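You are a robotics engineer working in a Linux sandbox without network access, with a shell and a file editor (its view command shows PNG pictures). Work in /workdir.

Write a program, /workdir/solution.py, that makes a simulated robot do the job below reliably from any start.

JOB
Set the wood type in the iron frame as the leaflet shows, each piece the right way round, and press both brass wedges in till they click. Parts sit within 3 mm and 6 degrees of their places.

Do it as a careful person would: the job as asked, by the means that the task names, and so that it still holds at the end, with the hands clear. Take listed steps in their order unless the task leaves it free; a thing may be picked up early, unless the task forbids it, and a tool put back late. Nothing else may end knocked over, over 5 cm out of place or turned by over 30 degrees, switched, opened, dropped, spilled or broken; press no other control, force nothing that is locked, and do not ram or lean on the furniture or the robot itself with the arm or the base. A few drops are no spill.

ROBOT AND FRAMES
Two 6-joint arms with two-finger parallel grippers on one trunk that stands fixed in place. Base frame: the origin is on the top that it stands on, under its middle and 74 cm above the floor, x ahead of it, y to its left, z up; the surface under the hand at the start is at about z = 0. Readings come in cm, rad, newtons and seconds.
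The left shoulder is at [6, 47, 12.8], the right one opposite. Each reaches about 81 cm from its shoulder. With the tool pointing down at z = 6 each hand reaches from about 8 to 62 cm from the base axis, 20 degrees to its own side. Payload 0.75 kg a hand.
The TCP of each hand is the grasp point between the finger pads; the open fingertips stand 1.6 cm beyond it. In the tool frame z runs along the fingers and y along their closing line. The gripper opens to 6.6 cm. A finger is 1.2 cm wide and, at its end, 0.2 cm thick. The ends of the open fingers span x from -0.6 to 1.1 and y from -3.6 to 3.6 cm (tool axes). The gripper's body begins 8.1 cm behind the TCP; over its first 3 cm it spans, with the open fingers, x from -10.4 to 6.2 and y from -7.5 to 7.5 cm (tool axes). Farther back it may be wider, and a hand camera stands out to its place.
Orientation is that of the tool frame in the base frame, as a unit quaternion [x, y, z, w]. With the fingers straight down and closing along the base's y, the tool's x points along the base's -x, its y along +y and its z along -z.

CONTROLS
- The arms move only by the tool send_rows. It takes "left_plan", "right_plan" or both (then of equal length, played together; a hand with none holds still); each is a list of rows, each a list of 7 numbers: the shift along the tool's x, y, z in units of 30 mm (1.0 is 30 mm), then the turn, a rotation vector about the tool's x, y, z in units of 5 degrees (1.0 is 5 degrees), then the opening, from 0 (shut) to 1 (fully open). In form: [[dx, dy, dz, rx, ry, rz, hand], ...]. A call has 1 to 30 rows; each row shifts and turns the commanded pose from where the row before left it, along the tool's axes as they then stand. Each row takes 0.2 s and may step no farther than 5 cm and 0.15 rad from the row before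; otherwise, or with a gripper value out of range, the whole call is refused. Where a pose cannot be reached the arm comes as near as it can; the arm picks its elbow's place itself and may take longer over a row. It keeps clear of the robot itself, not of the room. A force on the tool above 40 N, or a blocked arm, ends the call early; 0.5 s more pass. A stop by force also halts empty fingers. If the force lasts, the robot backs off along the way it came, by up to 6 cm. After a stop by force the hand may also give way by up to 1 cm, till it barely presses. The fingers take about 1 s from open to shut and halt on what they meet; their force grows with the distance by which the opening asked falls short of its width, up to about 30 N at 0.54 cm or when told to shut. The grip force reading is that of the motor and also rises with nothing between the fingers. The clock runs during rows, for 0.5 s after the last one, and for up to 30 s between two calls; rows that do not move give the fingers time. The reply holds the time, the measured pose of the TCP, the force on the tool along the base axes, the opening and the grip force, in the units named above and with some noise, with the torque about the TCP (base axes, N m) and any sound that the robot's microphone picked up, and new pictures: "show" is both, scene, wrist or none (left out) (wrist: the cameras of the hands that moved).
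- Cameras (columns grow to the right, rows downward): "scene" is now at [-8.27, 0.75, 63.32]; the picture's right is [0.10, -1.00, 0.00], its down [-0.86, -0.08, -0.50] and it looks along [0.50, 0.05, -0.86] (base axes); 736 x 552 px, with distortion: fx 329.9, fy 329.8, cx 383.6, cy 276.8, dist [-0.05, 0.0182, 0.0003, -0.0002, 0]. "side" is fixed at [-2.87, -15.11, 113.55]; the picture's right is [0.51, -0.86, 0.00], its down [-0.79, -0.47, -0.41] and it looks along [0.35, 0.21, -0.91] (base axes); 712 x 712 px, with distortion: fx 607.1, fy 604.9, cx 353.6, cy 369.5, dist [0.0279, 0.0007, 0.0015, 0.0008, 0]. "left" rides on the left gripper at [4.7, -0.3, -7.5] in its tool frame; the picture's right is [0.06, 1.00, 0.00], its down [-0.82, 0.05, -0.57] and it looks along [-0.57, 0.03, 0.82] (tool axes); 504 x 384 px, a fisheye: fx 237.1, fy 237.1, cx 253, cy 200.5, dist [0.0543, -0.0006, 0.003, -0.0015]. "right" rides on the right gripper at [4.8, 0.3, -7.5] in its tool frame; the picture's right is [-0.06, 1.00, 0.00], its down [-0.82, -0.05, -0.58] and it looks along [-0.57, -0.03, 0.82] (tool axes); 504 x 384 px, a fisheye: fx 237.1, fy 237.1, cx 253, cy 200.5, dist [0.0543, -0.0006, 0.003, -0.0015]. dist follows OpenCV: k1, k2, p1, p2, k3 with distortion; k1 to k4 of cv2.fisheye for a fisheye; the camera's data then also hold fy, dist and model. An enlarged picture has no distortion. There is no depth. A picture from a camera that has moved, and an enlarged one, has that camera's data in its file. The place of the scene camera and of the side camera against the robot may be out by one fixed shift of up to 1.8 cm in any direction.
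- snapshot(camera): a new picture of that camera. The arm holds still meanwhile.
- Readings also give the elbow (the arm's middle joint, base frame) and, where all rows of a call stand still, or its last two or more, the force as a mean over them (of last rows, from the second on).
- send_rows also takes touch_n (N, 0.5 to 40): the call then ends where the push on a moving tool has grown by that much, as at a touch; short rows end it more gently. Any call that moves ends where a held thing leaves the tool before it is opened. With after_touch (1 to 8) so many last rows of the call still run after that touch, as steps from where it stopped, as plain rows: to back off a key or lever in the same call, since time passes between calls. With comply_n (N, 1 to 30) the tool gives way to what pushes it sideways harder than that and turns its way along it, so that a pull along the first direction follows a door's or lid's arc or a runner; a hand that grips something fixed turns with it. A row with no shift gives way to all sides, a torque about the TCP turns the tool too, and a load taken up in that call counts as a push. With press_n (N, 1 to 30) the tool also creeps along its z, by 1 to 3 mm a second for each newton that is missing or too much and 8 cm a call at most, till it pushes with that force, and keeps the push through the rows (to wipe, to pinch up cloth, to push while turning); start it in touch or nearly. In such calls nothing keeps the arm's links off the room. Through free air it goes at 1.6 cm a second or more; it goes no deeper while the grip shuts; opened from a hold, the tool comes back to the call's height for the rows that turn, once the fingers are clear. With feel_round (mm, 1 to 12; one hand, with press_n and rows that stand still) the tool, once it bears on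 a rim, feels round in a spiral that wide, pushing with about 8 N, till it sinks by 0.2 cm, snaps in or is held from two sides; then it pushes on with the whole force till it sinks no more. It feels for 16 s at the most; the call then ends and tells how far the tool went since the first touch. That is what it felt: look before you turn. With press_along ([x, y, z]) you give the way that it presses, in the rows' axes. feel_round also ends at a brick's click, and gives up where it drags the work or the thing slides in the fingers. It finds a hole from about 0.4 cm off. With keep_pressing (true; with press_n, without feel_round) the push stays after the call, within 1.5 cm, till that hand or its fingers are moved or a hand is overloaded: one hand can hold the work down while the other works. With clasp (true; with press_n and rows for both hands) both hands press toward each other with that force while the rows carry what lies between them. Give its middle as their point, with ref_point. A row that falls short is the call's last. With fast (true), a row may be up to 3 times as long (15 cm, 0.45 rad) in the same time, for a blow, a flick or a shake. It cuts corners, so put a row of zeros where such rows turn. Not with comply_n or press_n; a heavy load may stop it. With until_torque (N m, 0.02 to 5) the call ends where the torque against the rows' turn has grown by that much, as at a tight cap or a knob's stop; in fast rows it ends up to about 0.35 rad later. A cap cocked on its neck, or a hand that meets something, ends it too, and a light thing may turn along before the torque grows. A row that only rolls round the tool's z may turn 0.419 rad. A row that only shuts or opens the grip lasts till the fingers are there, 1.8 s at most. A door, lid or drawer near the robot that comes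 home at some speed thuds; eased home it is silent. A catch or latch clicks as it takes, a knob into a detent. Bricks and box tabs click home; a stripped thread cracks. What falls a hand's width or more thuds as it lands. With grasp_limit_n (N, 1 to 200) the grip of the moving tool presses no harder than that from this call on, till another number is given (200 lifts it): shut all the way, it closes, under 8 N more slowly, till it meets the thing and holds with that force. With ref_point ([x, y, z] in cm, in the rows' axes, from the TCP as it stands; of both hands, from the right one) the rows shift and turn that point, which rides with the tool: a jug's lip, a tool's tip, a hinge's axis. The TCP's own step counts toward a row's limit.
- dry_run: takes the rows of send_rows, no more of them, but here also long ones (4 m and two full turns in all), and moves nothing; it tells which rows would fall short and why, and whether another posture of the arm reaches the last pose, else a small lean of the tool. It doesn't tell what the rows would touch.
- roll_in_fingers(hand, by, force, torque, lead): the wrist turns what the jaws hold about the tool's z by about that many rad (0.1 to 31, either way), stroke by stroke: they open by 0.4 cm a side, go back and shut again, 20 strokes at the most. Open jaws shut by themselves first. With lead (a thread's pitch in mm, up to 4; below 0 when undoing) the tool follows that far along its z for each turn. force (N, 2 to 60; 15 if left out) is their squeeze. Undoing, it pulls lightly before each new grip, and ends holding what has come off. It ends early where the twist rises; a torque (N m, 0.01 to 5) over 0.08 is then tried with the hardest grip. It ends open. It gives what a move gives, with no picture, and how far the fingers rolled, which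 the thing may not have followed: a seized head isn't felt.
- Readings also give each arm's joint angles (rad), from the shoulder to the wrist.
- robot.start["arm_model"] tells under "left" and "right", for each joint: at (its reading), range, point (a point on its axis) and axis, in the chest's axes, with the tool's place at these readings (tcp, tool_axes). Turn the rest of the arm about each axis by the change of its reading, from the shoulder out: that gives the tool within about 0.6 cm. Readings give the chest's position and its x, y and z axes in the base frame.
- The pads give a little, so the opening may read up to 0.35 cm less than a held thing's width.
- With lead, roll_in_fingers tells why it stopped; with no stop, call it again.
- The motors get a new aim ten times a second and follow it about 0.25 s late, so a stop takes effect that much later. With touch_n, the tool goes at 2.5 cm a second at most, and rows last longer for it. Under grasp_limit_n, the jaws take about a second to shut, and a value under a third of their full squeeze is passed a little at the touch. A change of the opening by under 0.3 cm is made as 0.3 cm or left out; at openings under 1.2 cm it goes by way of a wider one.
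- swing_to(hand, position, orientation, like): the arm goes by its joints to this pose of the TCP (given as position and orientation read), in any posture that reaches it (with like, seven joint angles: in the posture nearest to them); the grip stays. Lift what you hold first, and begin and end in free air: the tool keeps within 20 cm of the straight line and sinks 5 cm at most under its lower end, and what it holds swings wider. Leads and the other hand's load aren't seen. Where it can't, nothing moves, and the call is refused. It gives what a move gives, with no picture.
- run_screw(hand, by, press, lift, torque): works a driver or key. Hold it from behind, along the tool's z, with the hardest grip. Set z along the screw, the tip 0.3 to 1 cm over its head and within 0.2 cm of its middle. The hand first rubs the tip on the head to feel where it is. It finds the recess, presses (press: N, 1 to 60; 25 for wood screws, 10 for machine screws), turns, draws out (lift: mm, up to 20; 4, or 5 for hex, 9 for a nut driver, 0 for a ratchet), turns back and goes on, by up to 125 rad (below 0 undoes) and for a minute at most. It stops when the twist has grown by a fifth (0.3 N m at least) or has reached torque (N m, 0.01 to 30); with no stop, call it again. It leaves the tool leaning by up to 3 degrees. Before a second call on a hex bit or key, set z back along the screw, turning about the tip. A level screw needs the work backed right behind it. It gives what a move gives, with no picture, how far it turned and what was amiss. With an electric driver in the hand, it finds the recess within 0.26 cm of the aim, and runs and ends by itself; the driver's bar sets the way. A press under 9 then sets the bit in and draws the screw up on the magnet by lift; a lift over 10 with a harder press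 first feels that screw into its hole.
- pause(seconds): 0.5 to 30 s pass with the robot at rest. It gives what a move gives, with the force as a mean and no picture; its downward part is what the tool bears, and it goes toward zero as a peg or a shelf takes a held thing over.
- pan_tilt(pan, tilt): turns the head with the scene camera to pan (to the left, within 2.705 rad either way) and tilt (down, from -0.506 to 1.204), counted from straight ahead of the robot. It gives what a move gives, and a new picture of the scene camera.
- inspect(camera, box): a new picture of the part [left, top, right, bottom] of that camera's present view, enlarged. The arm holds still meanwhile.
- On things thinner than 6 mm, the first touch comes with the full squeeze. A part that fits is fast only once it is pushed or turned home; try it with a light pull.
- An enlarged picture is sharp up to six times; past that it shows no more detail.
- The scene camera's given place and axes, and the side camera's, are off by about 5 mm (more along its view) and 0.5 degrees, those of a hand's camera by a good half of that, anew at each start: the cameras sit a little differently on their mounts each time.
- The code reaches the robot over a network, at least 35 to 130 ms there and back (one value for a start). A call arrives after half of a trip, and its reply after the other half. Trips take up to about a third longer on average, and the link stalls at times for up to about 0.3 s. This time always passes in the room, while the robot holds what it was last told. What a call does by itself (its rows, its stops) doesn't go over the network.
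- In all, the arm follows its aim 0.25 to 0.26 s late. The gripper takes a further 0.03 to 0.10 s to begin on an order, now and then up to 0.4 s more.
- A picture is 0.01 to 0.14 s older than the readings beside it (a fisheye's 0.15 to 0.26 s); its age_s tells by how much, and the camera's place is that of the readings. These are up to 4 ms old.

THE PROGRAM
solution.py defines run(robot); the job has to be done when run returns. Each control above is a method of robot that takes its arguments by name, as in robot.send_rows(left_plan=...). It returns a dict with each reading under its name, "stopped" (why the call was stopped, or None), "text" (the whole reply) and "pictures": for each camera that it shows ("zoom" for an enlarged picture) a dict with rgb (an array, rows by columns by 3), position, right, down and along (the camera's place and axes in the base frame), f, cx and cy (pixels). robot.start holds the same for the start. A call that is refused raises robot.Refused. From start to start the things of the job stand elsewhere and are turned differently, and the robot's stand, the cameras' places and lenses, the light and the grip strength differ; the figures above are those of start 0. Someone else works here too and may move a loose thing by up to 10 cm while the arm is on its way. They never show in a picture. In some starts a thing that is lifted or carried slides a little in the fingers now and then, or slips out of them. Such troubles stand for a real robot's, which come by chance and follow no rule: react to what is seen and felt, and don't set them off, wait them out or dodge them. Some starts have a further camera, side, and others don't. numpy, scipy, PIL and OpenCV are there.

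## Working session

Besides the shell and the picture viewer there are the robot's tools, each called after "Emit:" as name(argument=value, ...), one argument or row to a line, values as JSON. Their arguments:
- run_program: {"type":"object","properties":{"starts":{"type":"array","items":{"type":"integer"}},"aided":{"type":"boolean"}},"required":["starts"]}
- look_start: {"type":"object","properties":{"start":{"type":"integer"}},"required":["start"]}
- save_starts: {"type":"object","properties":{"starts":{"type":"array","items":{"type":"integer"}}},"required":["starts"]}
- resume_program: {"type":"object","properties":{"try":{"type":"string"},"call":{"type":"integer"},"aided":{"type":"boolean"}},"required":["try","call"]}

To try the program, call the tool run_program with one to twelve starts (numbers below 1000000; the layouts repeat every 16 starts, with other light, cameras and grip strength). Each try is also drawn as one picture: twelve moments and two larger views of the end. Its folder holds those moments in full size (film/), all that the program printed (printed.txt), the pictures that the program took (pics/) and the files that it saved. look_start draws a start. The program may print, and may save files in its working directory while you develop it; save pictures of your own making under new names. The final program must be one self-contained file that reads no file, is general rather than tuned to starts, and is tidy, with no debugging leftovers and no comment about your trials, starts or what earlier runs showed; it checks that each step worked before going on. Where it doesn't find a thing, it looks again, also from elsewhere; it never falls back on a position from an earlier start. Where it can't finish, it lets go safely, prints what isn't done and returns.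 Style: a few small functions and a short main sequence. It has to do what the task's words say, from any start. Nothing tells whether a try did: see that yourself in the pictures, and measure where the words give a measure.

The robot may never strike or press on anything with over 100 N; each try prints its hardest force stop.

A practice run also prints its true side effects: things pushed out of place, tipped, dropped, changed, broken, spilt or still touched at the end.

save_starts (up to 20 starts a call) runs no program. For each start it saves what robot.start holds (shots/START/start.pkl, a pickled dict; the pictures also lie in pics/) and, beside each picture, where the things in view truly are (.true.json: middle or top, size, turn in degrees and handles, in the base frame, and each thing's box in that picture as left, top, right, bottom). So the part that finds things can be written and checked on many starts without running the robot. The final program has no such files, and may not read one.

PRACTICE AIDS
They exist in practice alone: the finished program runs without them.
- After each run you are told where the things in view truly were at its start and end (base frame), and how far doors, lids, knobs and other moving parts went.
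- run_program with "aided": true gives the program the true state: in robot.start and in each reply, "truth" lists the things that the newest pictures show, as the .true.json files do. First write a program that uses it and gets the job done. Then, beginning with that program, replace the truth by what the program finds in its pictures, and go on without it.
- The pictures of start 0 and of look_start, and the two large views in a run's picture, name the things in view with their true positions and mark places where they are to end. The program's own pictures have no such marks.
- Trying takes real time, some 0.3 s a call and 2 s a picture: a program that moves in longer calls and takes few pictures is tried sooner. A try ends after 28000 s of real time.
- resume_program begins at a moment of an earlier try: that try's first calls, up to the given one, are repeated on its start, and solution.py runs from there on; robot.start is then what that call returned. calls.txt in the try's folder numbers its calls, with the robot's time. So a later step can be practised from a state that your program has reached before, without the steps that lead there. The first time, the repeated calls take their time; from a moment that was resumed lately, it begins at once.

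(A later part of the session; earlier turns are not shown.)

```bash
cd /workdir && cat src/c_things.py src/d_arm.py
```

```text
# ---------------------------------------------------------------- the frame, the pieces and the hand

# Frame axes: x to the right, y away from the robot, z up from the stone; the origin is the opening's middle.
HALF_X, HALF_Y, WALL, STONE_TOP, NOTCH = 10.77, 5.265, 1.4, 2.0, 1.03
NEAR_NOTCH, RIGHT_NOTCH = (-2.58, 2.58), (-1.95, 1.56)
BODY, TYPE_HEIGHT = 2.04, 2.3


def frame_shape():
    left, right, near, far = -HALF_X - 1.56, HALF_X + 2.2, -HALF_Y - 2.2, HALF_Y + 1.58
    notched_x, notched_y = HALF_X + NOTCH, -HALF_Y - NOTCH
    iron = [(left, right, HALF_Y, far), (left, -HALF_X, notched_y, HALF_Y), (left, right, near, notched_y),
            (notched_x, right, notched_y, HALF_Y), (-HALF_X, NEAR_NOTCH[0], notched_y, -HALF_Y),
            (NEAR_NOTCH[1], HALF_X, notched_y, -HALF_Y), (HALF_X, notched_x, notched_y, RIGHT_NOTCH[0]),
            (HALF_X, notched_x, RIGHT_NOTCH[1], HALF_Y)]
    stone = box(left - 2.39, right + 1.72, near - 1.78, far + 1.78, -STONE_TOP, 0, STONE)
    return Shape([stone] + [box(*bar, 0, WALL, IRON) for bar in iron], 0.37)


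def glyph_outlines():
    """The faces of the type as convex outlines, seen from above with their heads towards +y."""
    def mirrored(outline, sx, sy):
        return [(sx * x, sy * y) for x, y in outline]

    def polar(radius, degrees):
        return radius * np.sin(np.radians(degrees)), radius * np.cos(np.radians(degrees))

    outer = [(-1, .73), (-.8, 1.42), (-.47, 1.73), (0, 1.85), (.47, 1.73), (.82, 1.4), (1, .8), (.82, .22),
             (.57, -.06), (.13, -.27)]
    inner = [(-.5, .57), (-.33, 1.07), (-.19, 1.2), (0, 1.25), (.2, 1.19), (.35, 1.02), (.41, .78), (.3, .5),
             (.17, .41), (-.13, .27)]
    bow = [outer[i:i + 2] + inner[i:i + 2] for i in range(9)]
    leg = [(-.33, 1.85), (.27, 1.85), (-.82, -1.85), (-1.35, -1.85), (-1.35, -1.55)]
    lobe = [(0, .4), (.1, .57), (.32, .7), (.6, .7), (.85, .55), (.95, .25), (.8, -.1), (0, -.93)]
    return {
        'star': [[(0, 0), polar(.53, a - 36), polar(1.16, a), polar(.53, a + 36)] for a in range(0, 360, 72)],
        'S': bow + [mirrored(part, -1, -1) for part in bow],
        'K': [oblong(.66, 1.25, -1.85, 1.85), [(-1.26, 1.85), (-.6, 1.85), (.66, .37), (.66, -.57), (-1.26, 1.75)],
              [(-.1, .33), (.32, -.19), (-.66, -1.85), (-1.26, -1.85), (-1.26, -1.72)]],
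        'N': [oblong(-1.2, -.6, -1.85, 1.85), oblong(.6, 1.2, -1.85, 1.85),
              [(.6, 1.67), (.6, .48), (-.6, -1.67), (-.6, -.48)]],
        'A': [leg, mirrored(leg, -1, 1), oblong(-.7, .7, -1.17, -.58)],
        'H': [oblong(-1.15, -.56, -1.85, 1.85), oblong(.56, 1.15, -1.85, 1.85), oblong(-.6, .6, -.3, .3)],
        'T': [oblong(-1.05, 1.05, 1.26, 1.85), oblong(-.3, .3, -1.85, 1.3)],
        'heart': [lobe, mirrored(lobe, -1, 1)],
        'diamonds': [[(x - .76, 0), (x, .5), (x + .76, 0), (x, -.5)] for x in np.arange(-6, 7) * 1.605]}


class Piece:
    """A loose part, with axes that start at its middle.

    `goal` is its place in the frame, `seat` where the hand lets go of it there, and `pose` where it now is."""

    def __init__(self, name, kind, solids, x, y, yaw=0.0, symmetric=True, short_by=(0, 0, 0)):
        self.name, self.kind, self.symmetric = name, kind, symmetric
        corners = np.vstack([solid.corners for solid in solids])
        self.size = np.ptp(corners, axis=0)
        self.shape = Shape([Solid(s.corners - (0, 0, self.size[2] / 2), s.material) for s in solids], 0.131)
        self.in_hand = self.shape
        if kind == 'wedge':  # its sides mirror what is round them, and only its top can be trusted
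            x1, y1, z1 = self.size / 2
            self.in_hand = Shape([box(-x1, x1, -y1, y1, z1 - 0.01, z1, BRASS)], 0.131)
        self.long = self.size[0] > 10
        self.cover = Shape([Solid(list(product(*zip(-self.size / 2 - 0.1, self.size / 2 + 0.1))), UNKNOWN)], 1)
        self.hull = np.array(list(product(*(np.linspace(-a / 2, a / 2, 2 + int(a / 1.5)) for a in self.size))))
        self.goal = flat(x, y, self.size[2] / 2, yaw)
        self.seat = pose(short_by) @ self.goal
        self.pose, self.moves, self.failed = None, 0, []


def type_solids(width, length, outlines, ink):
    body = box(-width / 2, width / 2, -length / 2, length / 2, 0, BODY, WOOD)
    return [body] + [prism(outline, BODY, TYPE_HEIGHT, ink) for outline in outlines]


def wedge_solids(length):
    section = [(side * y, z) for side in (-1, 1) for y, z in ((0.4, 0), (0.9, 0.92), (0.9, 2.2))]
    return [Solid([(x, y, z) for x in (-length / 2, length / 2) for y, z in section], BRASS)]


def leaflet_pieces():
    """All pieces, in the order and at the places that the leaflet gives."""
    glyphs, stick = glyph_outlines(), [box(-10.7, 10.7, -1.05, 1.05, 0, 1.4, DARK_WOOD)]
    pieces = [Piece('diamond strip', 'strip', type_solids(21.4, 1.25, glyphs['diamonds'], RED_INK), 0, 4.62),
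              Piece('far stick', 'stick', stick, 0, 2.95, short_by=(0, -1.7, 0)),
              Piece('near stick', 'stick', stick, 0, -3.35, short_by=(0, -0.85, 0))]
    x = 0.02 - HALF_X
    for name, width in dict(star=2.5, S=2.3, K=2.8, N=2.72, A=3.02, H=2.62, T=2.4, heart=2.22).items():
        solids = type_solids(width, 4.2, glyphs[name], BLUE_INK if len(name) == 1 else RED_INK)
        pieces.append(Piece(name + ' block', 'block', solids, x + width / 2, -0.2,
                            symmetric=name in ('S', 'N', 'H'), short_by=(0, -0.42, 0.25)))
        x += width
    return pieces + [Piece('long wedge', 'wedge', wedge_solids(5.0), 0, -5.35, short_by=(0, 0, 0.6)),
                     Piece('short wedge', 'wedge', wedge_solids(3.4), 10.87, -0.2, np.pi / 2, short_by=(0, 0, 0.6))]


# The hand's axes are the tool's, moved to the middle between the fingertips.
TIP = pose((0.5, 0, 1.6))
FULL_WIDTH = 6.6
FINGERTIP = [(-0.5, 0.5, 0, 0.16, 0), (-1.625, 1.07, 0.3, 1.52, -3)]
FINGER_COVER = [[(-0.62, 0.62, -0.1, 0.3, 0.05), (-3.6, 2.1, 0.65, 4.0, -8)],
                [(-1, 2.2, 0.85, 4.4, -5), (-3.6, 2.6, 0.65, 9, -8.5)]]
HAND_BOXES = [(-4.3, 3.3, -7.5, 7.5, -14.6, -9.7), (-11.2, -4.3, -3, 3, -16.5, -9.7),
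              (3.3, 5.8, -1.4, 1.4, -11, -8.3), (-4, 3, -3.5, 3.5, -24.5, -14.6)]


def finger_pair(sections, width, material):
    """Two solids through sections (x from, x to, out from, out to, z), where `out` counts from the pad."""
    return [Solid([(x, side * (width / 2 + y), z) for x0, x1, y0, y1, z in sections for x, y in oblong(x0, x1, y0, y1)],
                  material) for side in (-1, 1)]


def fingertips(width):
    shape = Shape(finger_pair(FINGERTIP, width, IRON), 0.073)
    shown = shape.points[:, 2] > -2.7
    shape.points, shape.tangents = shape.points[shown], shape.tangents[shown]
    return shape


@lru_cache(maxsize=None)
def finger_cover(width):
    """All that the fingers may hide from the hand's camera."""
    return Shape([solid for sections in FINGER_COVER for solid in finger_pair(sections, width, UNKNOWN)], 5)


@lru_cache(maxsize=None)
def hand_points(width):
    """Points on the fingers and, second, on the rest of the hand, for checking clearances."""
    low, high = np.array(FINGERTIP)
    sections = [low + (high - low) * t for t in (0, 0.15, 0.3, 0.5, 0.75, 1, 1.5, 2, 2.6)]
    fingers = [(x, side * (width / 2 + y), z) for x0, x1, y0, y1, z in sections
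               for x in np.linspace(x0, x1, 3) for y in (y0, y1) for side in (-1, 1)]
    body = [point for x0, x1, y0, y1, z0, z1 in HAND_BOXES
            for point in product(*(np.linspace(a, b, 2 + int((b - a) / 4)) for a, b in ((x0, x1), (y0, y1), (z0, z1))))]
    return np.array(fingers), np.array(body)


FRAME = frame_shape()
# ---------------------------------------------------------------- one arm

UPPER_ARM, FOREARM, HAND, BEND = math.hypot(5.955, 30), 30.0, 19.97, math.atan2(5.955, 30)
LOWEST = np.array([-2.0, -1.7, 0.45, -2.0, 0.3, -2.95])
HIGHEST = np.array([2.0, 1.15, 2.9, 2.0, 2.12, 2.95])
SLACK = np.array([4.5, 1.5, 2.5, 2.5, 2.5, 4]) / 1000  # a joint sticks, and is left alone, within this of its aim
ERROR_SPREAD = np.r_[[0.05] * 6, [1.0] * 3, [0.015] * 3, [0.1] * 3, [0.004] * 3]
DOWN = np.diag([-1.0, 1, -1])


class Trouble(Exception):
    """A step did not work out; it may be tried again."""


class Arm:
    """An arm with soft joints. Poses are those of the hand's axes, as they truly stand in the room.

    `errors` holds the joints' offsets, the base's shift and the hand's, as learnt from views of the frame."""

    def __init__(self, robot, side):
        self.robot, self.side = robot, side
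        self.shoulder = np.array([6, 47 if side == 'left' else -47, 12.8])
        self.sightings, self.calibrated, self.bias = [], False, np.zeros((6, 2))
        self.set_errors(np.zeros(18))
        self.take(robot.start)
        self.given_mount = inv(self.read_pose) @ View(robot.start['pictures'][side]).pose
        self.mount = inv(TIP) @ self.given_mount
        self.opening, self.parked, self.heard = FULL_WIDTH, False, []
        self.held, self.hold, self.first_hold = None, None, None
        self.command, self.aim, self.way, self.driven = None, self.joints, np.ones(6), np.zeros(6, bool)
        self.expected = self.joints

    def take(self, reply):
        turn = Rotation.from_quat(reply[self.side + '_orientation']).as_matrix()
        self.read_pose = pose(reply[self.side + '_position'], turn)
        self.joints = self.solve(self.read_pose)
        self.width, self.force = reply[self.side + '_width'], np.array(reply[self.side + '_force'])
        return reply

    def tool(self, q):
        """The TCP's pose as the motors would read it."""
        waist = rot('z', q[0])
        forearm = waist @ rot('y', q[1] + q[2])
        turn = forearm @ rot('z', q[3]) @ rot('y', q[4]) @ rot('z', q[5])
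        return pose(self.elbow(q) + FOREARM * forearm[:, 2] + HAND * turn[:, 2], turn)

    def elbow(self, q):
        out, up = math.sin(q[1] + BEND), math.cos(q[1] + BEND)
        return self.shoulder + UPPER_ARM * np.array([out * math.cos(q[0]), out * math.sin(q[0]), up])

    def solve(self, T):
        """The joints, elbow up, that `tool` turns into T; stretched out where T is too far."""
        x, y, z = T[:3, 3] - HAND * T[:3, 2] - self.shoulder
        cosine = (x * x + y * y + z * z - UPPER_ARM ** 2 - FOREARM ** 2) / (2 * UPPER_ARM * FOREARM)
        bend = math.acos(min(1, max(-1, cosine)))
        lift = math.atan2(math.hypot(x, y), z) - math.atan2(FOREARM * math.sin(bend), UPPER_ARM + FOREARM * cosine)
        M = (rot('z', math.atan2(y, x)) @ rot('y', lift + bend)).T @ T[:3, :3]
        return np.array([math.atan2(y, x), lift - BEND, bend + BEND, math.atan2(M[1, 2], M[0, 2]),
                         math.acos(min(1, max(-1, M[2, 2]))), math.atan2(M[2, 1], -M[2, 0])])

    def set_errors(self, errors):
        self.errors, self.base, self.tip = errors, twist(errors[6:12]), TIP @ twist(errors[12:])

    def hand(self, q):
        return self.base @ self.tool(q + self.errors[:6]) @ self.tip

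    def joints_for(self, T):
        return self.solve(inv(self.base) @ T @ inv(self.tip)) - self.errors[:6]

    def reaches(self, q):
        return bool(((q > LOWEST) & (q < HIGHEST)).all())

    @property
    def pose(self):
        return self.hand(self.joints)

    def line(self, start, end, step):
        """Joints along a straight, eased move, at most `step` cm apart."""
        A, B = self.tool(start), self.tool(end)
        turned = np.abs(end - start)
        length = max(np.linalg.norm(B[:3, 3] - A[:3, 3]) / step, (turned[0] + turned[3:].sum()) / min(0.09, step / 15))
        path = []
        for t in (1 - np.cos(np.linspace(0, np.pi, 2 + int(1.6 * length))[1:])) / 2:
            T = A + (B - A) * t
            T[:3, 2] = unit(T[:3, 2])
            path.append(np.r_[self.solve(T)[:5], start[5] + (end[5] - start[5]) * t])
        return path

    def lag(self, q):
        """How far each joint rests from its command after moving the way it last did."""
        forearm = math.sin(q[1] + q[2])
        load = (UPPER_ARM * math.sin(q[1] + BEND) + 18 * forearm) / 40
        sag = np.array([0, 2 + 17 * load, 10 * forearm, 0, 0, 0])
        friction = np.array([2.8, 3.5 + 12 * abs(load), 2 + 7.5 * abs(forearm), 3.7, 3.7, 3.7])
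        return (sag - self.way * friction) / 1000 + self.bias[range(6), (self.way > 0).astype(int)]

    def steer(self, path, wrist_only):
        """Commands that make the joints follow a path; the wrist makes up for large joints that stay stuck."""
        stuck = ((np.abs(np.array(path) - self.joints).max(0) < SLACK) | wrist_only) & (np.arange(6) < 3)
        commands, command, at = [], self.command, self.joints
        self.driven = np.zeros(6, bool)
        for q in path:
            wanted, q = self.hand(q)[:2, 3], np.where(stuck, self.joints, q)
            got = self.hand(q)[:2, 3]
            J = np.column_stack([self.hand(q + d)[:2, 3] - got for d in 1e-4 * np.eye(6)[3:5]]) / 1e-4
            q[3:5] += np.linalg.solve(J.T @ J + 10 * np.eye(2), J.T @ (wanted - got))
            moves = (np.abs(q - at) > SLACK) | (self.driven & ((q - at) * self.way > 0))
            self.way, at = np.where(moves, np.sign(q - at), self.way), np.where(moves, q, at)
            self.driven |= moves
            command = np.where(self.driven, at - self.lag(at), command)
            commands.append(command)
        self.expected = at
        return commands

    def follow(self, path, wrist_only=False, **options):
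        """Send the rows for a path of joints, and return the last reply."""
        if self.command is None:
            self.anchor()
        commands = self.steer(path, wrist_only)
        poses = [self.tool(q) for q in [self.command] + commands]
        units = np.r_[[3.0] * 3, [np.radians(5)] * 3]
        rows = [[*(untwist(inv(A) @ B) / units), self.opening / FULL_WIDTH] for A, B in zip(poses, poses[1:])]
        self.command, self.aim, self.parked = commands[-1], path[-1], False
        for first in range(0, len(rows), 30):
            reply = self.send(rows[first:first + 30], **options)
        return reply

    def send(self, rows, **options):
        try:
            reply = self.take(self.robot.send_rows(**{self.side + '_plan': rows}, show='none', **options))
        except self.robot.Refused as refusal:
            reply = {'stopped': refusal}
        self.heard.append(reply.get('heard') or '')
        if reply['stopped'] or 'out of reach' in reply['text']:
            self.start_afresh()
            raise Trouble(f"the {self.side} arm was stopped: {reply['stopped'] or 'out of reach'}")
        return reply

    def start_afresh(self):
        """Go on from where the arm is, not from where it was sent."""
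        self.command, self.aim = None, self.joints

    def anchor(self):
        """Rows count from the commanded pose, so give the arm a command that is known."""
        self.command = self.joints - self.lag(self.joints)
        T = self.tool(self.command)
        self.take(self.robot.swing_to(hand=self.side, position=list(T[:3, 3]),
                                      orientation=list(Rotation.from_matrix(T[:3, :3]).as_quat())))

    def glide(self, *poses, step=0.6, **options):
        """Go straight through poses, whatever is touched on the way."""
        path = [self.aim]
        for q in map(self.joints_for, poses):
            q[5] = path[-1][5] + wrap(q[5] - path[-1][5])
            path += self.line(path[-1], q, step)
        return self.follow(path[1:], **options)

    def settle(self):
        """In free air, correct till the hand is where it was sent; small misses are left to the wrist."""
        for _ in range(4):
            missed = np.where(self.driven, self.joints - self.expected, 0)
            side = range(6), (self.way > 0).astype(int)
            self.bias[side] = np.clip(self.bias[side] + 0.5 * missed, -0.008, 0.008)
            self.driven[:] = False
            trace('settle', self.side, self.miss(), missed * 1000)  #D
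            aside, high = np.linalg.norm(self.miss()[:2]), abs(self.miss()[2])
            if aside < 0.1 and high < 0.22:
                break
            self.follow([self.aim] * 2, wrist_only=aside < 0.3 and high < 0.22)

    def miss(self):
        """How far the fingertips are from where they were sent."""
        return self.pose[:3, 3] - self.hand(self.aim)[:3, 3]

    def set_fingers(self, opening):
        self.opening = float(np.clip(opening, 0, FULL_WIDTH))
        return self.send([[0] * 6 + [self.opening / FULL_WIDTH]] * 3)

    def look(self, box=None):
        """A view from the hand; it also holds the joints from which it was taken, and what the fingers may hide."""
        reply = self.robot.inspect(camera=self.side, box=box) if box else self.robot.snapshot(camera=self.side)
        view = View(reply['pictures']['zoom' if box else self.side])
        view.joints = self.solve(view.pose @ inv(self.given_mount))
        view.fingers = [(finger_cover(round(self.width, 1)), inv(self.mount))]
        return view

    def camera(self, view):
        return self.hand(view.joints) @ self.mount

    def note(self, joints, fit):
        """Keep a sighting of the frame: the joints, the hand's pose in the frame's axes, and how far to trust it."""
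        seen = inv(fit.pose) @ inv(self.mount)
        lever = np.kron(np.eye(2), seen[:3, :3])
        lever[:3, 3:] = np.cross(seen[:3, 3], seen[:3, :3].T).T
        spread = np.linalg.inv(0.3 * fit.information + 1e-3 * np.eye(6))
        spread += lever @ np.diag([0.05] * 3 + [0.003] * 3) ** 2 @ lever.T
        self.sightings.append((joints, seen, np.linalg.inv(np.linalg.cholesky(spread))))

    def learn(self, frame):
        """Fit `errors` to all sightings of the frame."""
        def misfit(errors):
            self.set_errors(errors)
            return np.concatenate([weights @ untwist(seen @ inv(self.hand(q)) @ frame)
                                   for q, seen, weights in self.sightings] + [errors / ERROR_SPREAD])

        self.set_errors(least_squares(misfit, self.errors, loss='soft_l1', f_scale=2, x_scale=ERROR_SPREAD, max_nfev=8).x)
```

```bash
cd /workdir && cat src/e_finding.py src/f_bench.py
```

```text
# ---------------------------------------------------------------- finding things on the table

# Typical looks of the materials against the mat: red over green, green over blue, and brightness.
LOOKS = {TABLE: [(0, 0, 0), (0.02, 0.01, -0.7)], STONE: [(0.18, 0.1, 0.35)], IRON: [(0.16, 0.04, -0.7)],
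         WOOD: [(0.28, 0.28, -0.7), (0.35, 0.37, -0.2), (0.41, 0.47, 0), (0.33, 0.36, 0.4)],
         DARK_WOOD: [(0.33, 0.17, -0.85), (0.42, 0.25, -0.65), (0.49, 0.33, -0.45)],
         BLUE_INK: [(0.15, -0.16, -0.67)], RED_INK: [(1.2, 0.03, -0.4), (0.8, 0.12, -0.3)],
         BRASS: [(0.27, 0.8, -0.7), (0.43, 1.07, -0.4), (0.3, 0.65, 0.5)],
         GLARE: [(0.18, 0.32, 0.2), (0.12, 0.23, 0.35), (0.15, 0.3, 0.65)]}
# What it counts when a material (row) is expected and another (column) is seen.
AGREEMENT = np.array([[0, 0, 0, 0, 0, 0, 0, 0, 0],
                      [-1, 1, -0.5, 0, 0, 0, 0, 0, 0.3],
                      [-1, -1, 1, 0, 0, 0.5, 0, 0, -1],
                      [-1, -0.7, -0.6, 1, 0.6, -0.4, -0.4, -0.2, 1],
                      [-1, -1, -0.6, 0.3, 1, -0.5, -0.5, -0.5, -0.5],
                      [-1, -1, 0, -0.4, -0.2, 1, -0.5, -0.5, -0.5],
                      [-1, -1, -1, -0.4, -0.2, -0.5, 1, -0.5, -0.5],
                      [-1, -0.1, -0.6, 0, -0.5, -0.5, -0.5, 1, 0.9]], np.float32)
UPRIGHT = np.eye(3)
ON_SIDE = [rot('x', np.pi / 2), rot('x', -np.pi / 2)]
ON_FLANK = [rot('y', np.pi / 2), rot('y', -np.pi / 2)]
UPSIDE_DOWN = rot('x', np.pi)
USUAL_RESTS = dict(block=[UPRIGHT], strip=[UPRIGHT], stick=[UPRIGHT], wedge=[ON_SIDE[0], UPRIGHT])
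OTHER_RESTS = dict(block=[*ON_SIDE, *ON_FLANK, UPSIDE_DOWN], strip=[ON_SIDE[0], UPSIDE_DOWN], stick=[ON_SIDE[0]],
                   wedge=[ON_FLANK[0], UPSIDE_DOWN])


def hues(tones):
    return np.stack([tones[..., 0] - tones[..., 1], tones[..., 1] - tones[..., 2], tones.mean(-1)], -1)


def material_chances(view, pixels):
    """For a 2-d array of pixels, the chance of each material."""
    every = hues(view.tones[::4, ::4]).reshape(-1, 3)
    warmth = every[:, 0] + every[:, 1]
    mat = np.median(every[warmth < np.percentile(warmth, 8) + 0.05], axis=0)
    seen = hues(view.sample(pixels)) - mat
    distances = np.stack([np.min([np.linalg.norm((seen - look) * (1, 1, 0.13), axis=-1) for look in LOOKS[m]], 0)
                          for m in range(UNKNOWN)], -1)
    chances = np.exp((distances.min(-1, keepdims=True) - distances) / 0.02)
    return chances / chances.sum(-1, keepdims=True)


def resting(piece, rest, x, y, yaw, floor=0.0):
    return pose((x, y, floor + np.abs(rest[2]) @ piece.size / 2), rot('z', yaw) @ rest)


def rest_spread(T, slide, lift, tilt, turn):
    """A `spread` for Fit of a thing that lies flat at pose T."""
    up = np.abs(T[2, :3]).round()
    return np.r_[slide + (lift - slide) * up, tilt + (turn - tilt) * up]


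def levelled(T):
    """T turned the least so that one of its axes is plumb."""
    up = np.where(np.abs(T[2, :3]) == np.abs(T[2, :3]).max(), np.sign(T[2, :3]), 0)
    return pose(T[:3, 3], Rotation.from_rotvec(np.cross(T[:3, :3] @ up, (0, 0, 1))).as_matrix() @ T[:3, :3])


def likeliest(view, camera, shape, T, others):
    """The few poses, slid and turned a little from T on a level, at which a view best shows the shape's edges."""
    steps = np.array(list(product(range(-8, 9), range(-8, 9), range(-3, 4))))
    poses = twist(0.1 * np.c_[steps[:, :2], np.zeros((len(steps), 3)), steps[:, 2] / shape.radius])
    poses = inv(camera) @ pose(T[:3, 3]) @ poses @ pose(turn=T[:3, :3])
    scores = Edges(view, shape, inv(camera) @ T, others).scores(poses, 1.5)
    for _ in range(3):
        best = scores.argmax()
        scores[np.abs(steps - steps[best])[:, :2].max(1) < 2] = -1
        yield poses[best]


def lookalikes(piece, T):
    """The other poses in which a piece would rest with much the same outline as at T."""
    if piece.kind == 'wedge':
        turns = [T[:3, :3] @ rot('x', quarter * np.pi / 2) for quarter in (1, 2, 3)]
    else:
        turns = [] if piece.symmetric and abs(T[2, 2]) > 0.5 else [rot('z', np.pi) @ T[:3, :3]]
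    return [raised(pose(T[:3, 3], turn), (np.abs(turn[2]) - np.abs(T[2, :3])) @ piece.size / 2) for turn in turns]


def fit_resting(view, camera, piece, poses, others=(), doubt=None, lift=0.03):
    """Fit a piece that lies flat near one of some poses; a lookalike is taken if it fits better by `doubt`."""
    def best_fit(near):
        starts = [inv(camera) @ near[0]] + [P for T in near for P in likeliest(view, camera, piece.shape, T, others)]
        spread = rest_spread(near[0], 0.3, lift, 0.003, 0.1)
        return max((Fit(view, piece.shape, T, spread, others, reaches=(4, 3, 2, 2)) for T in starts), key=lambda fit: fit.merit)

    best = best_fit(poses)
    if doubt is not None:
        rivals = [best_fit(near) for near in zip(*(lookalikes(piece, T) for T in poses))]
        trace('      merits', piece.name, best.merit, *[fit.merit for fit in rivals])  #D
        best = max([best] + rivals, key=lambda fit: fit.merit + doubt * (fit is best))
    return levelled(camera @ best.pose), best


def fit_askew(view, camera, piece, T, chart, others):
    """Fit a piece that may lie tilted, propped on something, near pose T."""
    along = np.array([0, 0.07, -0.07] if piece.long else [0, 0.2, -0.2, 0.4, -0.4])
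    level = np.flatnonzero(np.abs(T[2, :3]) < 0.7)
    fits = []
    for axis, tilt, height in [(axis, *more) for axis in level
                               for more in product(along if axis else 1.5 * along, (0, -0.6, 0.6))]:
        start = chart.match(piece.shape, [raised(T, height) @ pose(turn=rot('xyz'[axis], tilt))])[2]
        fits.append(Fit(view, piece.shape, inv(camera) @ start, [0.3] * 3 + [0.1, *[0.4 / piece.size[0]] * 2], others))
    best = max(fits, key=lambda fit: fit.merit)
    return camera @ best.pose, best


class Chart:
    """What a view shows of the table between two corners, laid out flat at `scale` cells a centimetre."""

    def __init__(self, view, camera, low, high, scale, level=1.0):
        self.eye, self.low, self.scale, self.level = camera[:3, 3], np.array(low, float), scale, level
        xs, ys = (np.arange(a, b, 1 / scale) for a, b in zip(low, high))
        self.places = np.stack(np.meshgrid(xs, ys, [level]), -1)[:, :, 0]
        points = apply(inv(camera), self.places)
        pixels = view.project(points)
        self.seen = view.shows(pixels, 1) & (points[..., 2] > 0)
        self.seen &= np.isinf(cast(view.fingers, unit(points.reshape(-1, 3)))[0]).reshape(self.seen.shape)
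        self.chances = (material_chances(view, pixels) * self.seen[..., None]).astype(np.float32)

    def paint(self, shape, T):
        """A picture of the shape's materials, and the cell of its corner."""
        outlines = []
        for solid in shape.solids if apply(inv(T), self.eye)[2] > shape.middle[2] else shape.solids[::-1]:
            way = apply(T, solid.corners) - self.eye
            places = self.eye[:2] + way[:, :2] * (self.level - self.eye[2]) / np.minimum(way[:, 2:], -0.5)
            outlines.append((cv2.convexHull(((places - self.low) * self.scale * 16).astype(np.int32))[:, 0], solid.material))
        corners = np.vstack([outline for outline, _ in outlines]) // 16
        corner, size = corners.min(0), np.ptp(corners, axis=0) + 2
        picture = np.zeros(size[::-1] * 3, np.uint8)
        for outline, material in outlines:
            cv2.fillConvexPoly(picture, (outline - 16 * corner) * 3 + 16, material, shift=4)
        return picture[1::3, 1::3], corner

    def compare(self, bodies):
        """For each cell, how far off the first of some bodies is, and how well its material agrees with the view."""
        rays = unit(self.places.reshape(-1, 3) - self.eye)
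        depth, material, _ = cast([(shape, pose(-self.eye) @ T) for shape, T in bodies], rays)
        return depth.reshape(self.seen.shape), (AGREEMENT[material].reshape(self.chances.shape) * self.chances).sum(-1)

    def blank(self, bodies):
        """Blank out what known bodies account for."""
        depth, agreement = self.compare(bodies)
        covered, cell = np.isfinite(depth), np.ones((3, 3))
        odd = cv2.morphologyEx((covered & (agreement < 0.25)).astype(np.uint8), cv2.MORPH_OPEN, cell)
        self.chances[cv2.dilate(covered.astype(np.uint8), cell) > odd] = 0
        return self

    def match(self, shape, poses):
        """Slide the shape over the chart in each pose; the best area of agreement, its share of the shape, the pose."""
        gains, best = self.chances @ AGREEMENT.T, (0.0, 0.0, poses[0])
        for T in poses:
            picture, corner = self.paint(shape, T)
            if (np.array(picture.shape) > self.seen.shape).any():
                continue
            total = sum(cv2.matchTemplate(np.ascontiguousarray(gains[..., m]), (picture == m).astype(np.float32), cv2.TM_CCORR)
                        for m in {solid.material for solid in shape.solids})
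            _, gain, _, at = cv2.minMaxLoc(total)
            if gain / self.scale ** 2 > best[0]:
                under = self.chances[at[1]:at[1] + picture.shape[0], at[0]:at[0] + picture.shape[1]][picture > 0]
                share = gain / max(under.sum(), 0.65 * len(under))
                best = gain / self.scale ** 2, share, pose((*((at - corner) / self.scale), 0)) @ T
        return best

    def match_piece(self, piece, rests, floor=0.0):
        """`match` for a piece at any turn, done once more near the best find."""
        x, y = self.places.mean((0, 1))[:2]
        step = np.radians(3 if piece.long else 12)
        poses = [resting(piece, rest, x, y, yaw, floor) for rest in rests
                 for yaw in np.arange(0, np.pi if piece.symmetric and abs(rest[2, 2]) > 0.5 else 2 * np.pi, step)]
        T = self.match(piece.shape, poses)[2]
        return self.match(piece.shape, [pose(T[:3, 3], rot('z', a * step) @ T[:3, :3]) for a in np.linspace(-0.5, 0.5, 5)])

    def coloured_area(self):
        return self.chances[..., WOOD:].sum() / self.scale ** 2

    def blobs(self):
        """The corners of each patch that has the colours of pieces, and how much of its rim is mat."""
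        coloured = (self.chances[..., WOOD:].sum(-1) > 0.5).astype(np.uint8)
        count, labels = cv2.connectedComponents(cv2.morphologyEx(coloured, cv2.MORPH_CLOSE, np.ones((3, 3))))
        for patch in (labels == k for k in range(1, count)):
            rim = (cv2.dilate(patch.astype(np.uint8), np.ones((7, 7))) > 0) & ~patch
            if 3 < patch.sum() / self.scale ** 2 < 250 and self.seen[rim].all():
                places = self.places[patch][:, :2]
                yield places.min(0), places.max(0), self.chances[rim][:, TABLE].mean()
# ---------------------------------------------------------------- the table and what stands on it

PANS, HEAD_TILT = (0.0, 0.6, -0.6), 1.0
MAP_LOW, MAP_HIGH, MAP_SCALE = (-10, -85), (85, 85), 3
CARD_SLOPE, CARD_HEIGHT, CLUTTER_HEIGHT = 3.0, 28.0, 2.5
FRAME_BOXES = np.array([(solid.corners.min(0), solid.corners.max(0)) for solid in FRAME.solids])


class Bench:
    """All that is known of the table: the frame's pose, the pieces, and the heights of what is in the way."""

    def __init__(self, robot):
        self.robot, self.pieces = robot, leaflet_pieces()
        self.arms = [Arm(robot, side) for side in ('left', 'right')]
        self.frame, self.heights, self.mat, self.done = None, None, None, set()

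    def known(self, but=None):
        """The frame and the pieces that have been found, as (shape, pose)."""
        return [(FRAME, self.frame)] + [(p.shape, p.pose) for p in self.pieces if p.pose is not None and p is not but]

    def bodies(self, camera, but=None, frame=False):
        """What the known pieces may hide, and the frame if asked for, as (shape, pose) in a camera's axes."""
        known = [(p.cover, p.pose) for p in self.pieces if p.pose is not None and p is not but]
        return [(shape, inv(camera) @ T) for shape, T in known + [(FRAME, self.frame)] * frame]

    def on_stone(self, point, margin=0.0):
        low, high = FRAME_BOXES[0]
        xy = apply(inv(self.frame), (*point[:2], 0))[:2]
        return bool(((xy > low[:2] - margin) & (xy < high[:2] + margin)).all())

    def lies_flat(self, piece):
        """Whether a piece lies level on the table or on the stone."""
        foot = apply(piece.pose, piece.hull)[:, 2].min()
        return np.abs(piece.pose[2, :3]).max() > 0.999 and min(abs(foot), abs(foot - STONE_TOP)) < 0.35

    def is_set(self, piece):
        """Whether a piece stands in the frame the right way round, near enough to be pushed to its place."""
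        if piece.pose is None:
            return False
        at = inv(self.frame) @ piece.pose
        low, high = np.sort([piece.seat[:3, 3] * (1, 1, 0) + (0, 0, piece.goal[2, 3]), piece.goal[:3, 3]], axis=0)
        slack = np.array([0.9, 0.9, 0.35])
        turn = wrap(yaw_of(at) - yaw_of(piece.goal), np.pi if piece.symmetric else 2 * np.pi)
        return bool(at[2, 2] > 0.99 and abs(turn) < 0.2 and ((at[:3, 3] > low - slack) & (at[:3, 3] < high + slack)).all())

    def sits_true(self, piece):
        """Whether a piece is within 3 mm and 6 degrees of its place; a stick, hardly seen, is held by its neighbours."""
        if not self.is_set(piece):
            return False
        off = inv(piece.goal) @ inv(self.frame) @ piece.pose
        return piece.kind == 'stick' or (np.hypot(*off[:2, 3]) < 0.3 and abs(wrap(yaw_of(off), np.pi)) < np.radians(6))

    def scene_view(self, pan):
        """A view from the head, and the camera's pose as the frame in it tells."""
        view = View(self.robot.pan_tilt(pan=pan, tilt=HEAD_TILT)['pictures']['scene'])
        frame = self.frame
        if frame is None:
            turns = [flat(35, 0, STONE_TOP, yaw) for yaw in np.radians(np.arange(-135, -44, 3))]
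            frame = Chart(view, view.pose, (5, -60), (70, 60), 2, level=STONE_TOP).match(FRAME, turns)[2]
        fit = search(view, FRAME, inv(view.pose) @ frame, 0.03, [1.5, 1.5, 1.5, 0.015, 0.015, 0.03], self.bodies(view.pose))
        trace('scene', pan, fit.share)  #D
        if fit.share < 0.5:
            return view, view.pose
        if self.frame is None:
            seen = view.pose @ fit.pose
            self.frame = flat(*seen[:2, 3], STONE_TOP, yaw_of(seen))
        return view, self.frame @ inv(fit.pose)

    def zoom(self, view, camera, low, high):
        corners = [(x, y, z) for x in (low[0], high[0]) for y in (low[1], high[1]) for z in (0, 3)]
        box = view.box_round(apply(inv(camera), corners), 0.2)
        return View(self.robot.inspect(camera='scene', box=box)['pictures']['zoom'])

    def map_table(self):
        """Find the frame, and map the cards, which lean back from their feet, and the other clutter."""
        for pan in PANS + PANS[:1]:
            view, camera = self.scene_view(pan)
            if self.frame is not None and pan == 0:
                break
        if self.frame is None:
            raise Trouble('the iron frame was not found')
        chart = Chart(view, camera, MAP_LOW, MAP_HIGH, MAP_SCALE).blank(self.known())

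        def broad(cells, size):
            return cv2.morphologyEx(cells.astype(np.uint8), cv2.MORPH_OPEN, np.ones((int(size * MAP_SCALE) | 1,) * 2)) > 0

        clutter = broad(chart.chances[..., STONE:].sum(-1) > 0.5, 6.5)
        cards = clutter & broad(chart.chances[..., STONE] > 0.5, 1.5) & (chart.places[..., 0] > 30)
        behind = np.cumsum(np.maximum.accumulate(cards, axis=1), axis=1) / MAP_SCALE
        self.heights = np.maximum(np.minimum(behind * CARD_SLOPE, CARD_HEIGHT), clutter * CLUTTER_HEIGHT)
        places = chart.places[broad(chart.chances[..., TABLE] > 0.5, 3)][:, :2]
        self.mat = places.min(0), places.max(0)

    def check_frame(self):
        """Forget the pose of any piece that should be in the frame and is not seen there; returns the close-up."""
        view, camera = self.scene_view(0)
        corners = apply(self.frame, FRAME.corners)[:, :2]
        low, high = corners.min(0), corners.max(0)
        view = self.zoom(view, camera, low, high)
        fit = Fit(view, FRAME, inv(camera) @ self.frame, [0.5] * 3 + [0.008] * 3, self.bodies(camera))
        camera, shares = self.frame @ inv(fit.pose), {}
        trace('check', fit.share, fit.count)  #D
        keep('frame', fit.pose)  #D
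        for piece in sorted(filter(self.is_set, self.pieces), key=lambda piece: piece.kind == 'stick'):
            others = [(shape, inv(camera) @ T) for shape, T in self.known(but=piece)]
            piece.pose, seen = fit_resting(view, camera, piece, [piece.pose], others, doubt=0.15)
            shares[piece] = seen.share
            keep('piece', piece.name, seen.pose)  #D
        chart = Chart(view, camera, low, high, 7, level=STONE_TOP + BODY)
        depth, agreement = chart.compare(self.known())
        for piece, share in shares.items():
            shown = np.isfinite(depth) & (chart.compare([(piece.shape, piece.pose)])[0] == depth)
            trace('   check', piece.name, share, agreement[shown].mean(), untwist(inv(piece.goal) @ inv(self.frame) @ piece.pose) * [1, 1, 1, 57, 57, 57])  #D
            if agreement[shown].sum() <= (1 - share) * shown.sum():
                piece.pose = None
        return view, camera, low, high

    def survey(self):
        """Find all pieces that are not in their places, from as many sides as it takes."""
        close_ups = [self.check_frame()]
        for piece in self.pieces:
            piece.pose = piece.pose if self.is_set(piece) else None
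        self.recognise(*close_ups[0], [USUAL_RESTS], 0.68)
        for pan in PANS:
            if self.missing():
                close_ups += self.scan(*self.scene_view(pan))
        for needed, close_up in product((0.6, 0.45), close_ups):
            self.recognise(*close_up, [USUAL_RESTS, OTHER_RESTS], needed)

    def scan(self, view, camera):
        """Try each patch of colour in a view for missing pieces that lie as usual; returns the close-ups."""
        close_ups, blobs = [], Chart(view, camera, MAP_LOW, MAP_HIGH, MAP_SCALE).blank(self.known()).blobs()
        for low, high, on_mat in sorted(blobs, key=lambda blob: -blob[2]):
            middle, low, high = (low + high) / 2, low - 2.5, high + 2.5
            known = any(p.pose is not None and np.linalg.norm(p.pose[:2, 3] - middle) < 1.2 for p in self.pieces)
            on_table = (middle > self.mat[0] + 1).all() and (middle < self.mat[1] - 1).all()
            if self.missing() and on_table and not known and (on_mat > 0.25 or self.on_stone(middle, 3)):
                close_ups.append((view if view.fingers else self.zoom(view, camera, low, high), camera, low, high))
                self.recognise(*close_ups[-1], [USUAL_RESTS], 0.68)
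        return close_ups

    def missing(self):
        return [piece for piece in self.pieces if piece.pose is None]

    def recognise(self, view, camera, low, high, rests, needed):
        """Give a pose to each missing piece that an enlarged view shows between two corners."""
        chart = Chart(view, camera, low, high, 7).blank(self.known())
        floor = STONE_TOP * self.on_stone((low + high) / 2)
        while self.missing() and chart.coloured_area() > 4:
            fitting = [p for p in self.missing() if not p.long or max(high - low) > 18]
            for group in ([p for p in fitting if p.long], [p for p in fitting if not p.long]):
                finds = [(*chart.match_piece(p, [r for table in rests for r in table[p.kind]], floor), p) for p in group]
                finds.sort(key=lambda find: -find[0])
                trace('match', [(p.name, round(area, 1), round(share, 2)) for area, share, _, p in finds[:2]])  #D
                if finds and finds[0][1] > needed:
                    break
            else:
                return
            _, _, T, piece = finds[0]
            T = fit_resting(view, camera, piece, [T], self.bodies(camera, frame=True), doubt=0)[0]
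            piece.pose = self.propped(piece, T, camera[:3, 3])
            chart.blank([(piece.shape, piece.pose)])

    def propped(self, piece, T, eye):
        """The pose T, brought nearer along the line of sight till the piece is not sunk into anything else."""
        core, obstacles = piece.hull * np.maximum(0.2, 1 - 0.8 / piece.size), self.obstacles(but=piece)
        for height in np.arange(0, 2.5, 0.2):
            P = pose((eye - T[:3, 3]) * height / (eye[2] - T[2, 3])) @ T
            if self.clearance(apply(P, core), obstacles) > 0:
                return P
        return T

    def obstacles(self, but=None):
        """The frame's bars and the pieces as boxes: the inverse of each pose, and half of each size."""
        boxes = [(self.frame @ pose((low + high) / 2), (high - low) / 2) for low, high in FRAME_BOXES]
        boxes += [(p.pose, p.size / 2) for p in self.pieces if p.pose is not None and p is not but]
        return np.array([inv(T) for T, _ in boxes]), np.array([half for _, half in boxes])

    def clearance(self, points, obstacles):
        """The least distance of points from the table and the boxes on it."""
        low = points[points[:, 2] < 8]
        if not len(low):
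            return 3.0
        local = np.einsum('kij,nj->kni', obstacles[0][:, :3, :3], low) + obstacles[0][:, None, :3, 3]
        return min(low[:, 2].min(), (np.abs(local) - obstacles[1][:, None]).max(-1).min())

    def in_the_open(self, points):
        """Whether points keep off the cards, the clutter, the sides of the table and the robot's trunk and bases."""
        cells = np.clip((points[:, :2] - MAP_LOW) * MAP_SCALE, 0, np.array(self.heights.shape[::-1]) - 1).astype(int)
        z, heights = points[:, 2], self.heights[cells[:, 1], cells[:, 0]]
        from_trunk = np.hypot(points[:, 0], points[:, 1])
        from_base = np.hypot(points[:, 0] - 6, np.abs(points[:, 1]) - 47)
        return not (((heights > 0) & (z < heights + 0.5)) | (points[:, 1] < self.mat[0][1]) | (points[:, 1] > self.mat[1][1] + 5)
                    | (from_trunk < np.where(z < 4, 5.5, 4)) | ((from_base < 8.5) & (z < 16))).any()

    def allows(self, arm, q, opening, obstacles, finger_gap=0.12, load=None):
        """Whether the arm may stand at these joints; `load` holds points of a carried piece, in the hand's axes."""
        if not arm.reaches(q):
            return False
        T = arm.hand(q)
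        fingers, body = (apply(T, points) for points in hand_points(round(opening, 1)))
        if load is not None:
            fingers = np.vstack([fingers, apply(T, load)])
        forearm = np.linspace(apply(T, (0, 0, -HAND)), arm.elbow(q), 6)
        return (self.in_the_open(np.vstack([fingers, body, forearm - (0, 0, 4)])) and np.hypot(*forearm[:, :2].T).min() > 9
                and self.clearance(fingers, obstacles) > finger_gap and self.clearance(body, obstacles) > 0.8)
```

```bash
cd /workdir && cat src/g_planning.py
```

```text
# ---------------------------------------------------------------- choosing grips and routes

CARRY_HEIGHT = 7.0  # of the fingertips over the table
MOST_MOVES = 8  # of one piece
RELAY_COST = 2.8  # of an extra move, on the scale of `strain`
HALF_TURN = flat(0, 0, 0, np.pi)
Move = namedtuple('Move', 'cost arm grip opening target final')


def grip_pose(point, closing, approach):
    return pose(point, np.column_stack([np.cross(closing, approach), closing, approach]))


def grip_width(piece, grip):
    return np.abs(grip[:3, 1]) @ piece.size


def lean_of(T):
    return math.acos(np.clip(-T[2, 2], -1, 1))


def plumb(T):
    """The hand's pose T turned about its closing line till the fingers point down."""
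    return grip_pose(T[:3, 3], unit(T[:3, 1] * (1, 1, 0)), (0, 0, -1))


def carry_height(piece):
    return CARRY_HEIGHT + 2 * bool(piece and piece.long)


def carried(T, piece=None):
    return raised(T, max(2.0, carry_height(piece) - T[2, 3]))


def setting_grips(piece):
    """The hand's poses, in the piece's axes, that leave room to set the piece in the frame."""
    if piece.kind == 'wedge':
        for side, lean in product((1, -1), np.radians([0, 20, -20, 40, -40, 45, -45])):
            grip = grip_pose((0, 0, 0.3), (side, 0, 0), rot('x', lean) @ (0, 0, -1))
            if grip[2, 0] > -0.4:
                yield grip
        return
    height = dict(stick=0.55, strip=1.3, block=1.15)[piece.kind] - piece.size[2] / 2
    for side, lean, x in product((1, -1), np.radians([0, 11, -11, 22, -22, 33, -33]), (0, 3, -3) if piece.long else (0,)):
        yield grip_pose((x, 0, height + 0.5 * abs(math.sin(lean))), (0, side, 0), rot('y', lean) @ (0, 0, -1))


def loose_grips(piece):
    """The hand's poses, in the piece's axes, for moving the piece on the table or rolling it onto another face."""
    for axis, side, quarter, lean in product(range(3), (1, -1), range(4), (0, 19, 38, 52, 71)):
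        approach = rot('xyz'[axis], np.radians(90 * quarter + lean)) @ np.eye(3)[axis - 1]
        for x in (0, 3, -3, 6, -6) if piece.long else (0,):
            if piece.size[axis] < 5.5:
                yield grip_pose((x, 0, 0), side * np.eye(3)[axis], approach)


def strain(arm, T):
    """A cost for leaning the hand and stretching the arm."""
    return 2 * lean_of(T) + 12 * max(0, 1.2 - arm.joints_for(T)[2]) ** 2


def wariness(piece, arm, grip):
    """A cost for an arm, and more so for a grip, that has failed with the piece before."""
    return sum(0.5 + np.allclose(move.grip, grip) for move in piece.failed if move.arm is arm)


def points_down(T):
    return abs(T[2, 1]) < 0.45 and lean_of(T) < 0.95


def room_for(bench, arm, T, opening, obstacles, gap=0.12):
    """Whether the hand can come down to pose T with this opening."""
    if not (points_down(T) and arm.reaches(arm.joints_for(T))):
        return False
    return all(bench.allows(arm, arm.joints_for(P), opening, obstacles, gap) for P in (T, raised(T, 1.5), carried(T)))


def opening_for(bench, arm, T, width, obstacles):
    """The widest useful opening with which the hand can come down to T, if any."""
    for spare in (1.6, 1.0, 0.6):
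        if room_for(bench, arm, T, min(FULL_WIDTH, width + spare), obstacles):
            return min(FULL_WIDTH, width + spare)
    return None


def ways_in(bench, piece, obstacles):
    """(cost, arm, grip, seat) for all the ways in which a hand can set the piece."""
    ways = []
    for arm, grip, turn in product(bench.arms, setting_grips(piece), [np.eye(4), HALF_TURN][:1 + piece.symmetric]):
        T = bench.frame @ piece.seat @ turn @ grip
        spare = abs(arm.joints_for(T)[5]) < 2.8 and arm.joints_for(T)[2] > 0.62
        if spare and room_for(bench, arm, T, grip_width(piece, grip) + 0.4, obstacles, gap=-0.1):
            ways.append((strain(arm, T) + 0.2 * abs(grip[0, 3]) + wariness(piece, arm, grip), arm, grip, piece.seat @ turn))
    return sorted(ways, key=lambda way: way[0])


def direct_move(bench, piece, at, ways, obstacles):
    """The best move that takes the piece from pose `at` into the frame, if any."""
    moves = []
    for cost, arm, grip, seat in ways:
        if moves and cost > min(move.cost for move in moves):
            break
        T = at @ grip
        opening = opening_for(bench, arm, T, grip_width(piece, grip), obstacles)
        if opening:
            roll = abs(arm.joints_for(T)[5] - arm.joints_for(bench.frame @ seat @ grip)[5])
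            cost += 0.3 * strain(arm, T) + 0.05 * roll + 0.5 * (grip_width(piece, grip) + 1.6 - opening)
            moves.append(Move(cost, arm, grip, opening, seat, True))
    return min(moves, key=lambda move: move.cost, default=None)


def free_poses(bench, piece, rest, obstacles):
    """Poses on a given face, with room all round, on the open table; those near the frame first."""
    spots = sorted(product(np.arange(14, 45, 5), np.arange(-44, 45, 4)),
                   key=lambda spot: np.linalg.norm(spot - bench.frame[:2, 3] + (6, 0)))
    halo = np.vstack([piece.hull + shift for shift in np.r_[np.eye(3), -np.eye(3)] * 2.5])
    for (x, y), yaw in product(spots, np.radians([0, 90, 180, 270, 45, 135, 225, 315])):
        T = resting(piece, rest, x, y, yaw)
        points = apply(T, halo) * (1, 1, 0) + (0, 0, 1)
        if bench.in_the_open(points) and bench.clearance(points, obstacles) > 0.3:
            yield T


def quarter_turns(T):
    return int(round(1 - T[2, 2]))


def holds_on(bench, piece, at, grips, obstacles):
    """(cost, arm, grip, opening) for those grips with which a hand can take the piece at pose `at`."""
    for arm, grip in product(bench.arms, grips):
        opening = opening_for(bench, arm, at @ grip, grip_width(piece, grip), obstacles)
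        if opening:
            cost = strain(arm, at @ grip) + 0.2 * abs(grip[0, 3]) + wariness(piece, arm, grip)
            yield cost - 0.5 * (opening - grip_width(piece, grip)), arm, grip, opening


def relay_move(bench, piece, ways, obstacles):
    """The best move to a free spot from which the piece can go into the frame.

    Failing that, one that turns it nearer to upright, or else one that brings it to where it can be so turned."""
    holds = sorted(holds_on(bench, piece, piece.pose, loose_grips(piece), obstacles), key=lambda hold: hold[0])
    now = levelled(piece.pose)[:3, :3]
    better = ([], [UPRIGHT], ON_FLANK + ON_SIDE)[quarter_turns(now)]
    righting = [grip for grip in loose_grips(piece) if any(points_down(pose(turn=rest) @ grip) for rest in better)]
    for rest, grips in [(rest, []) for rest in [now] + better] + [(now, righting)]:
        moves = []
        for T in islice(free_poses(bench, piece, rest, obstacles), 800):
            onward = direct_move(bench, piece, T, ways, obstacles)
            if onward or rest is not now or any(holds_on(bench, piece, T, grips, obstacles)):
                for cost, arm, grip, opening in holds:
                    if room_for(bench, arm, T @ grip, grip_width(piece, grip) + 1.0, obstacles):
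                        cost += strain(arm, T @ grip) + (onward.cost if onward else 5) + 0.01 * len(moves)
                        moves.append(Move(cost, arm, grip, opening, T, False))
                        break
            if len(moves) > 25:
                break
        if moves:
            return min(moves, key=lambda move: move.cost)
    return None


def next_move(bench, piece):
    """Straight into the frame, unless that can't be done or strains the arm much more than going by way of the table."""
    obstacles = bench.obstacles(but=piece)
    ways = ways_in(bench, piece, obstacles)
    move = direct_move(bench, piece, piece.pose, ways, obstacles)
    if move is None or (move.cost > RELAY_COST and piece.moves < 2):
        relay = relay_move(bench, piece, ways, obstacles)
        move = relay if move is None or (relay and relay.cost + RELAY_COST < move.cost) else move
    if move is None:
        raise Trouble(f'no hand can get at the {piece.name}')
    return move


def route(bench, arm, end):
    """Joints along a free way to the joints `end`, if there is one."""
    start, obstacles = arm.aim, bench.obstacles(but=arm.held)
    load = apply(arm.hold, arm.held.hull) if arm.held else None
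    opening = arm.width if arm.held else max(arm.width, arm.opening)

    def lifted(q, by):
        return np.r_[arm.joints_for(raised(arm.hand(q), by))[:5], q[5]]

    def over(x, y, z, q):
        return np.r_[arm.joints_for(pose((x, y, z), DOWN))[:5], q[5]]

    def length(stops):
        return sum(len(arm.line(a, b, 4)) + 3 for a, b in zip([start] + stops, stops + [end]))

    def detours():
        yield []
        yield from ([lifted(start, by), lifted(end, by)] for by in (2, 5))
        spots = list(product((20, 28, 36), np.sign(arm.shoulder[1]) * np.arange(0, 51, 10), (9, 15)))
        yield from sorted(([over(*spot, (start + end) / 2)] for spot in spots), key=length)
        yield from sorted(([over(*spot, start), over(*spot, end)] for spot in spots), key=length)

    near = 0.05 + np.array([0.5 * (arm.hand(q)[2, 3] > CARRY_HEIGHT - 0.5) for q in (start, end)]).min()
    for stops in detours():
        path = [q for a, b in zip([start] + stops, stops + [end]) for q in arm.line(a, b, 3)]
        inner = [q for q in path if min(np.abs(q - start).max(), np.abs(q - end).max()) > 0.04]
        if all(bench.allows(arm, q, opening, obstacles, near, load) for q in inner):
            trace('route', arm.side, len(stops), len(path))  #D
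            return path
    return None
```

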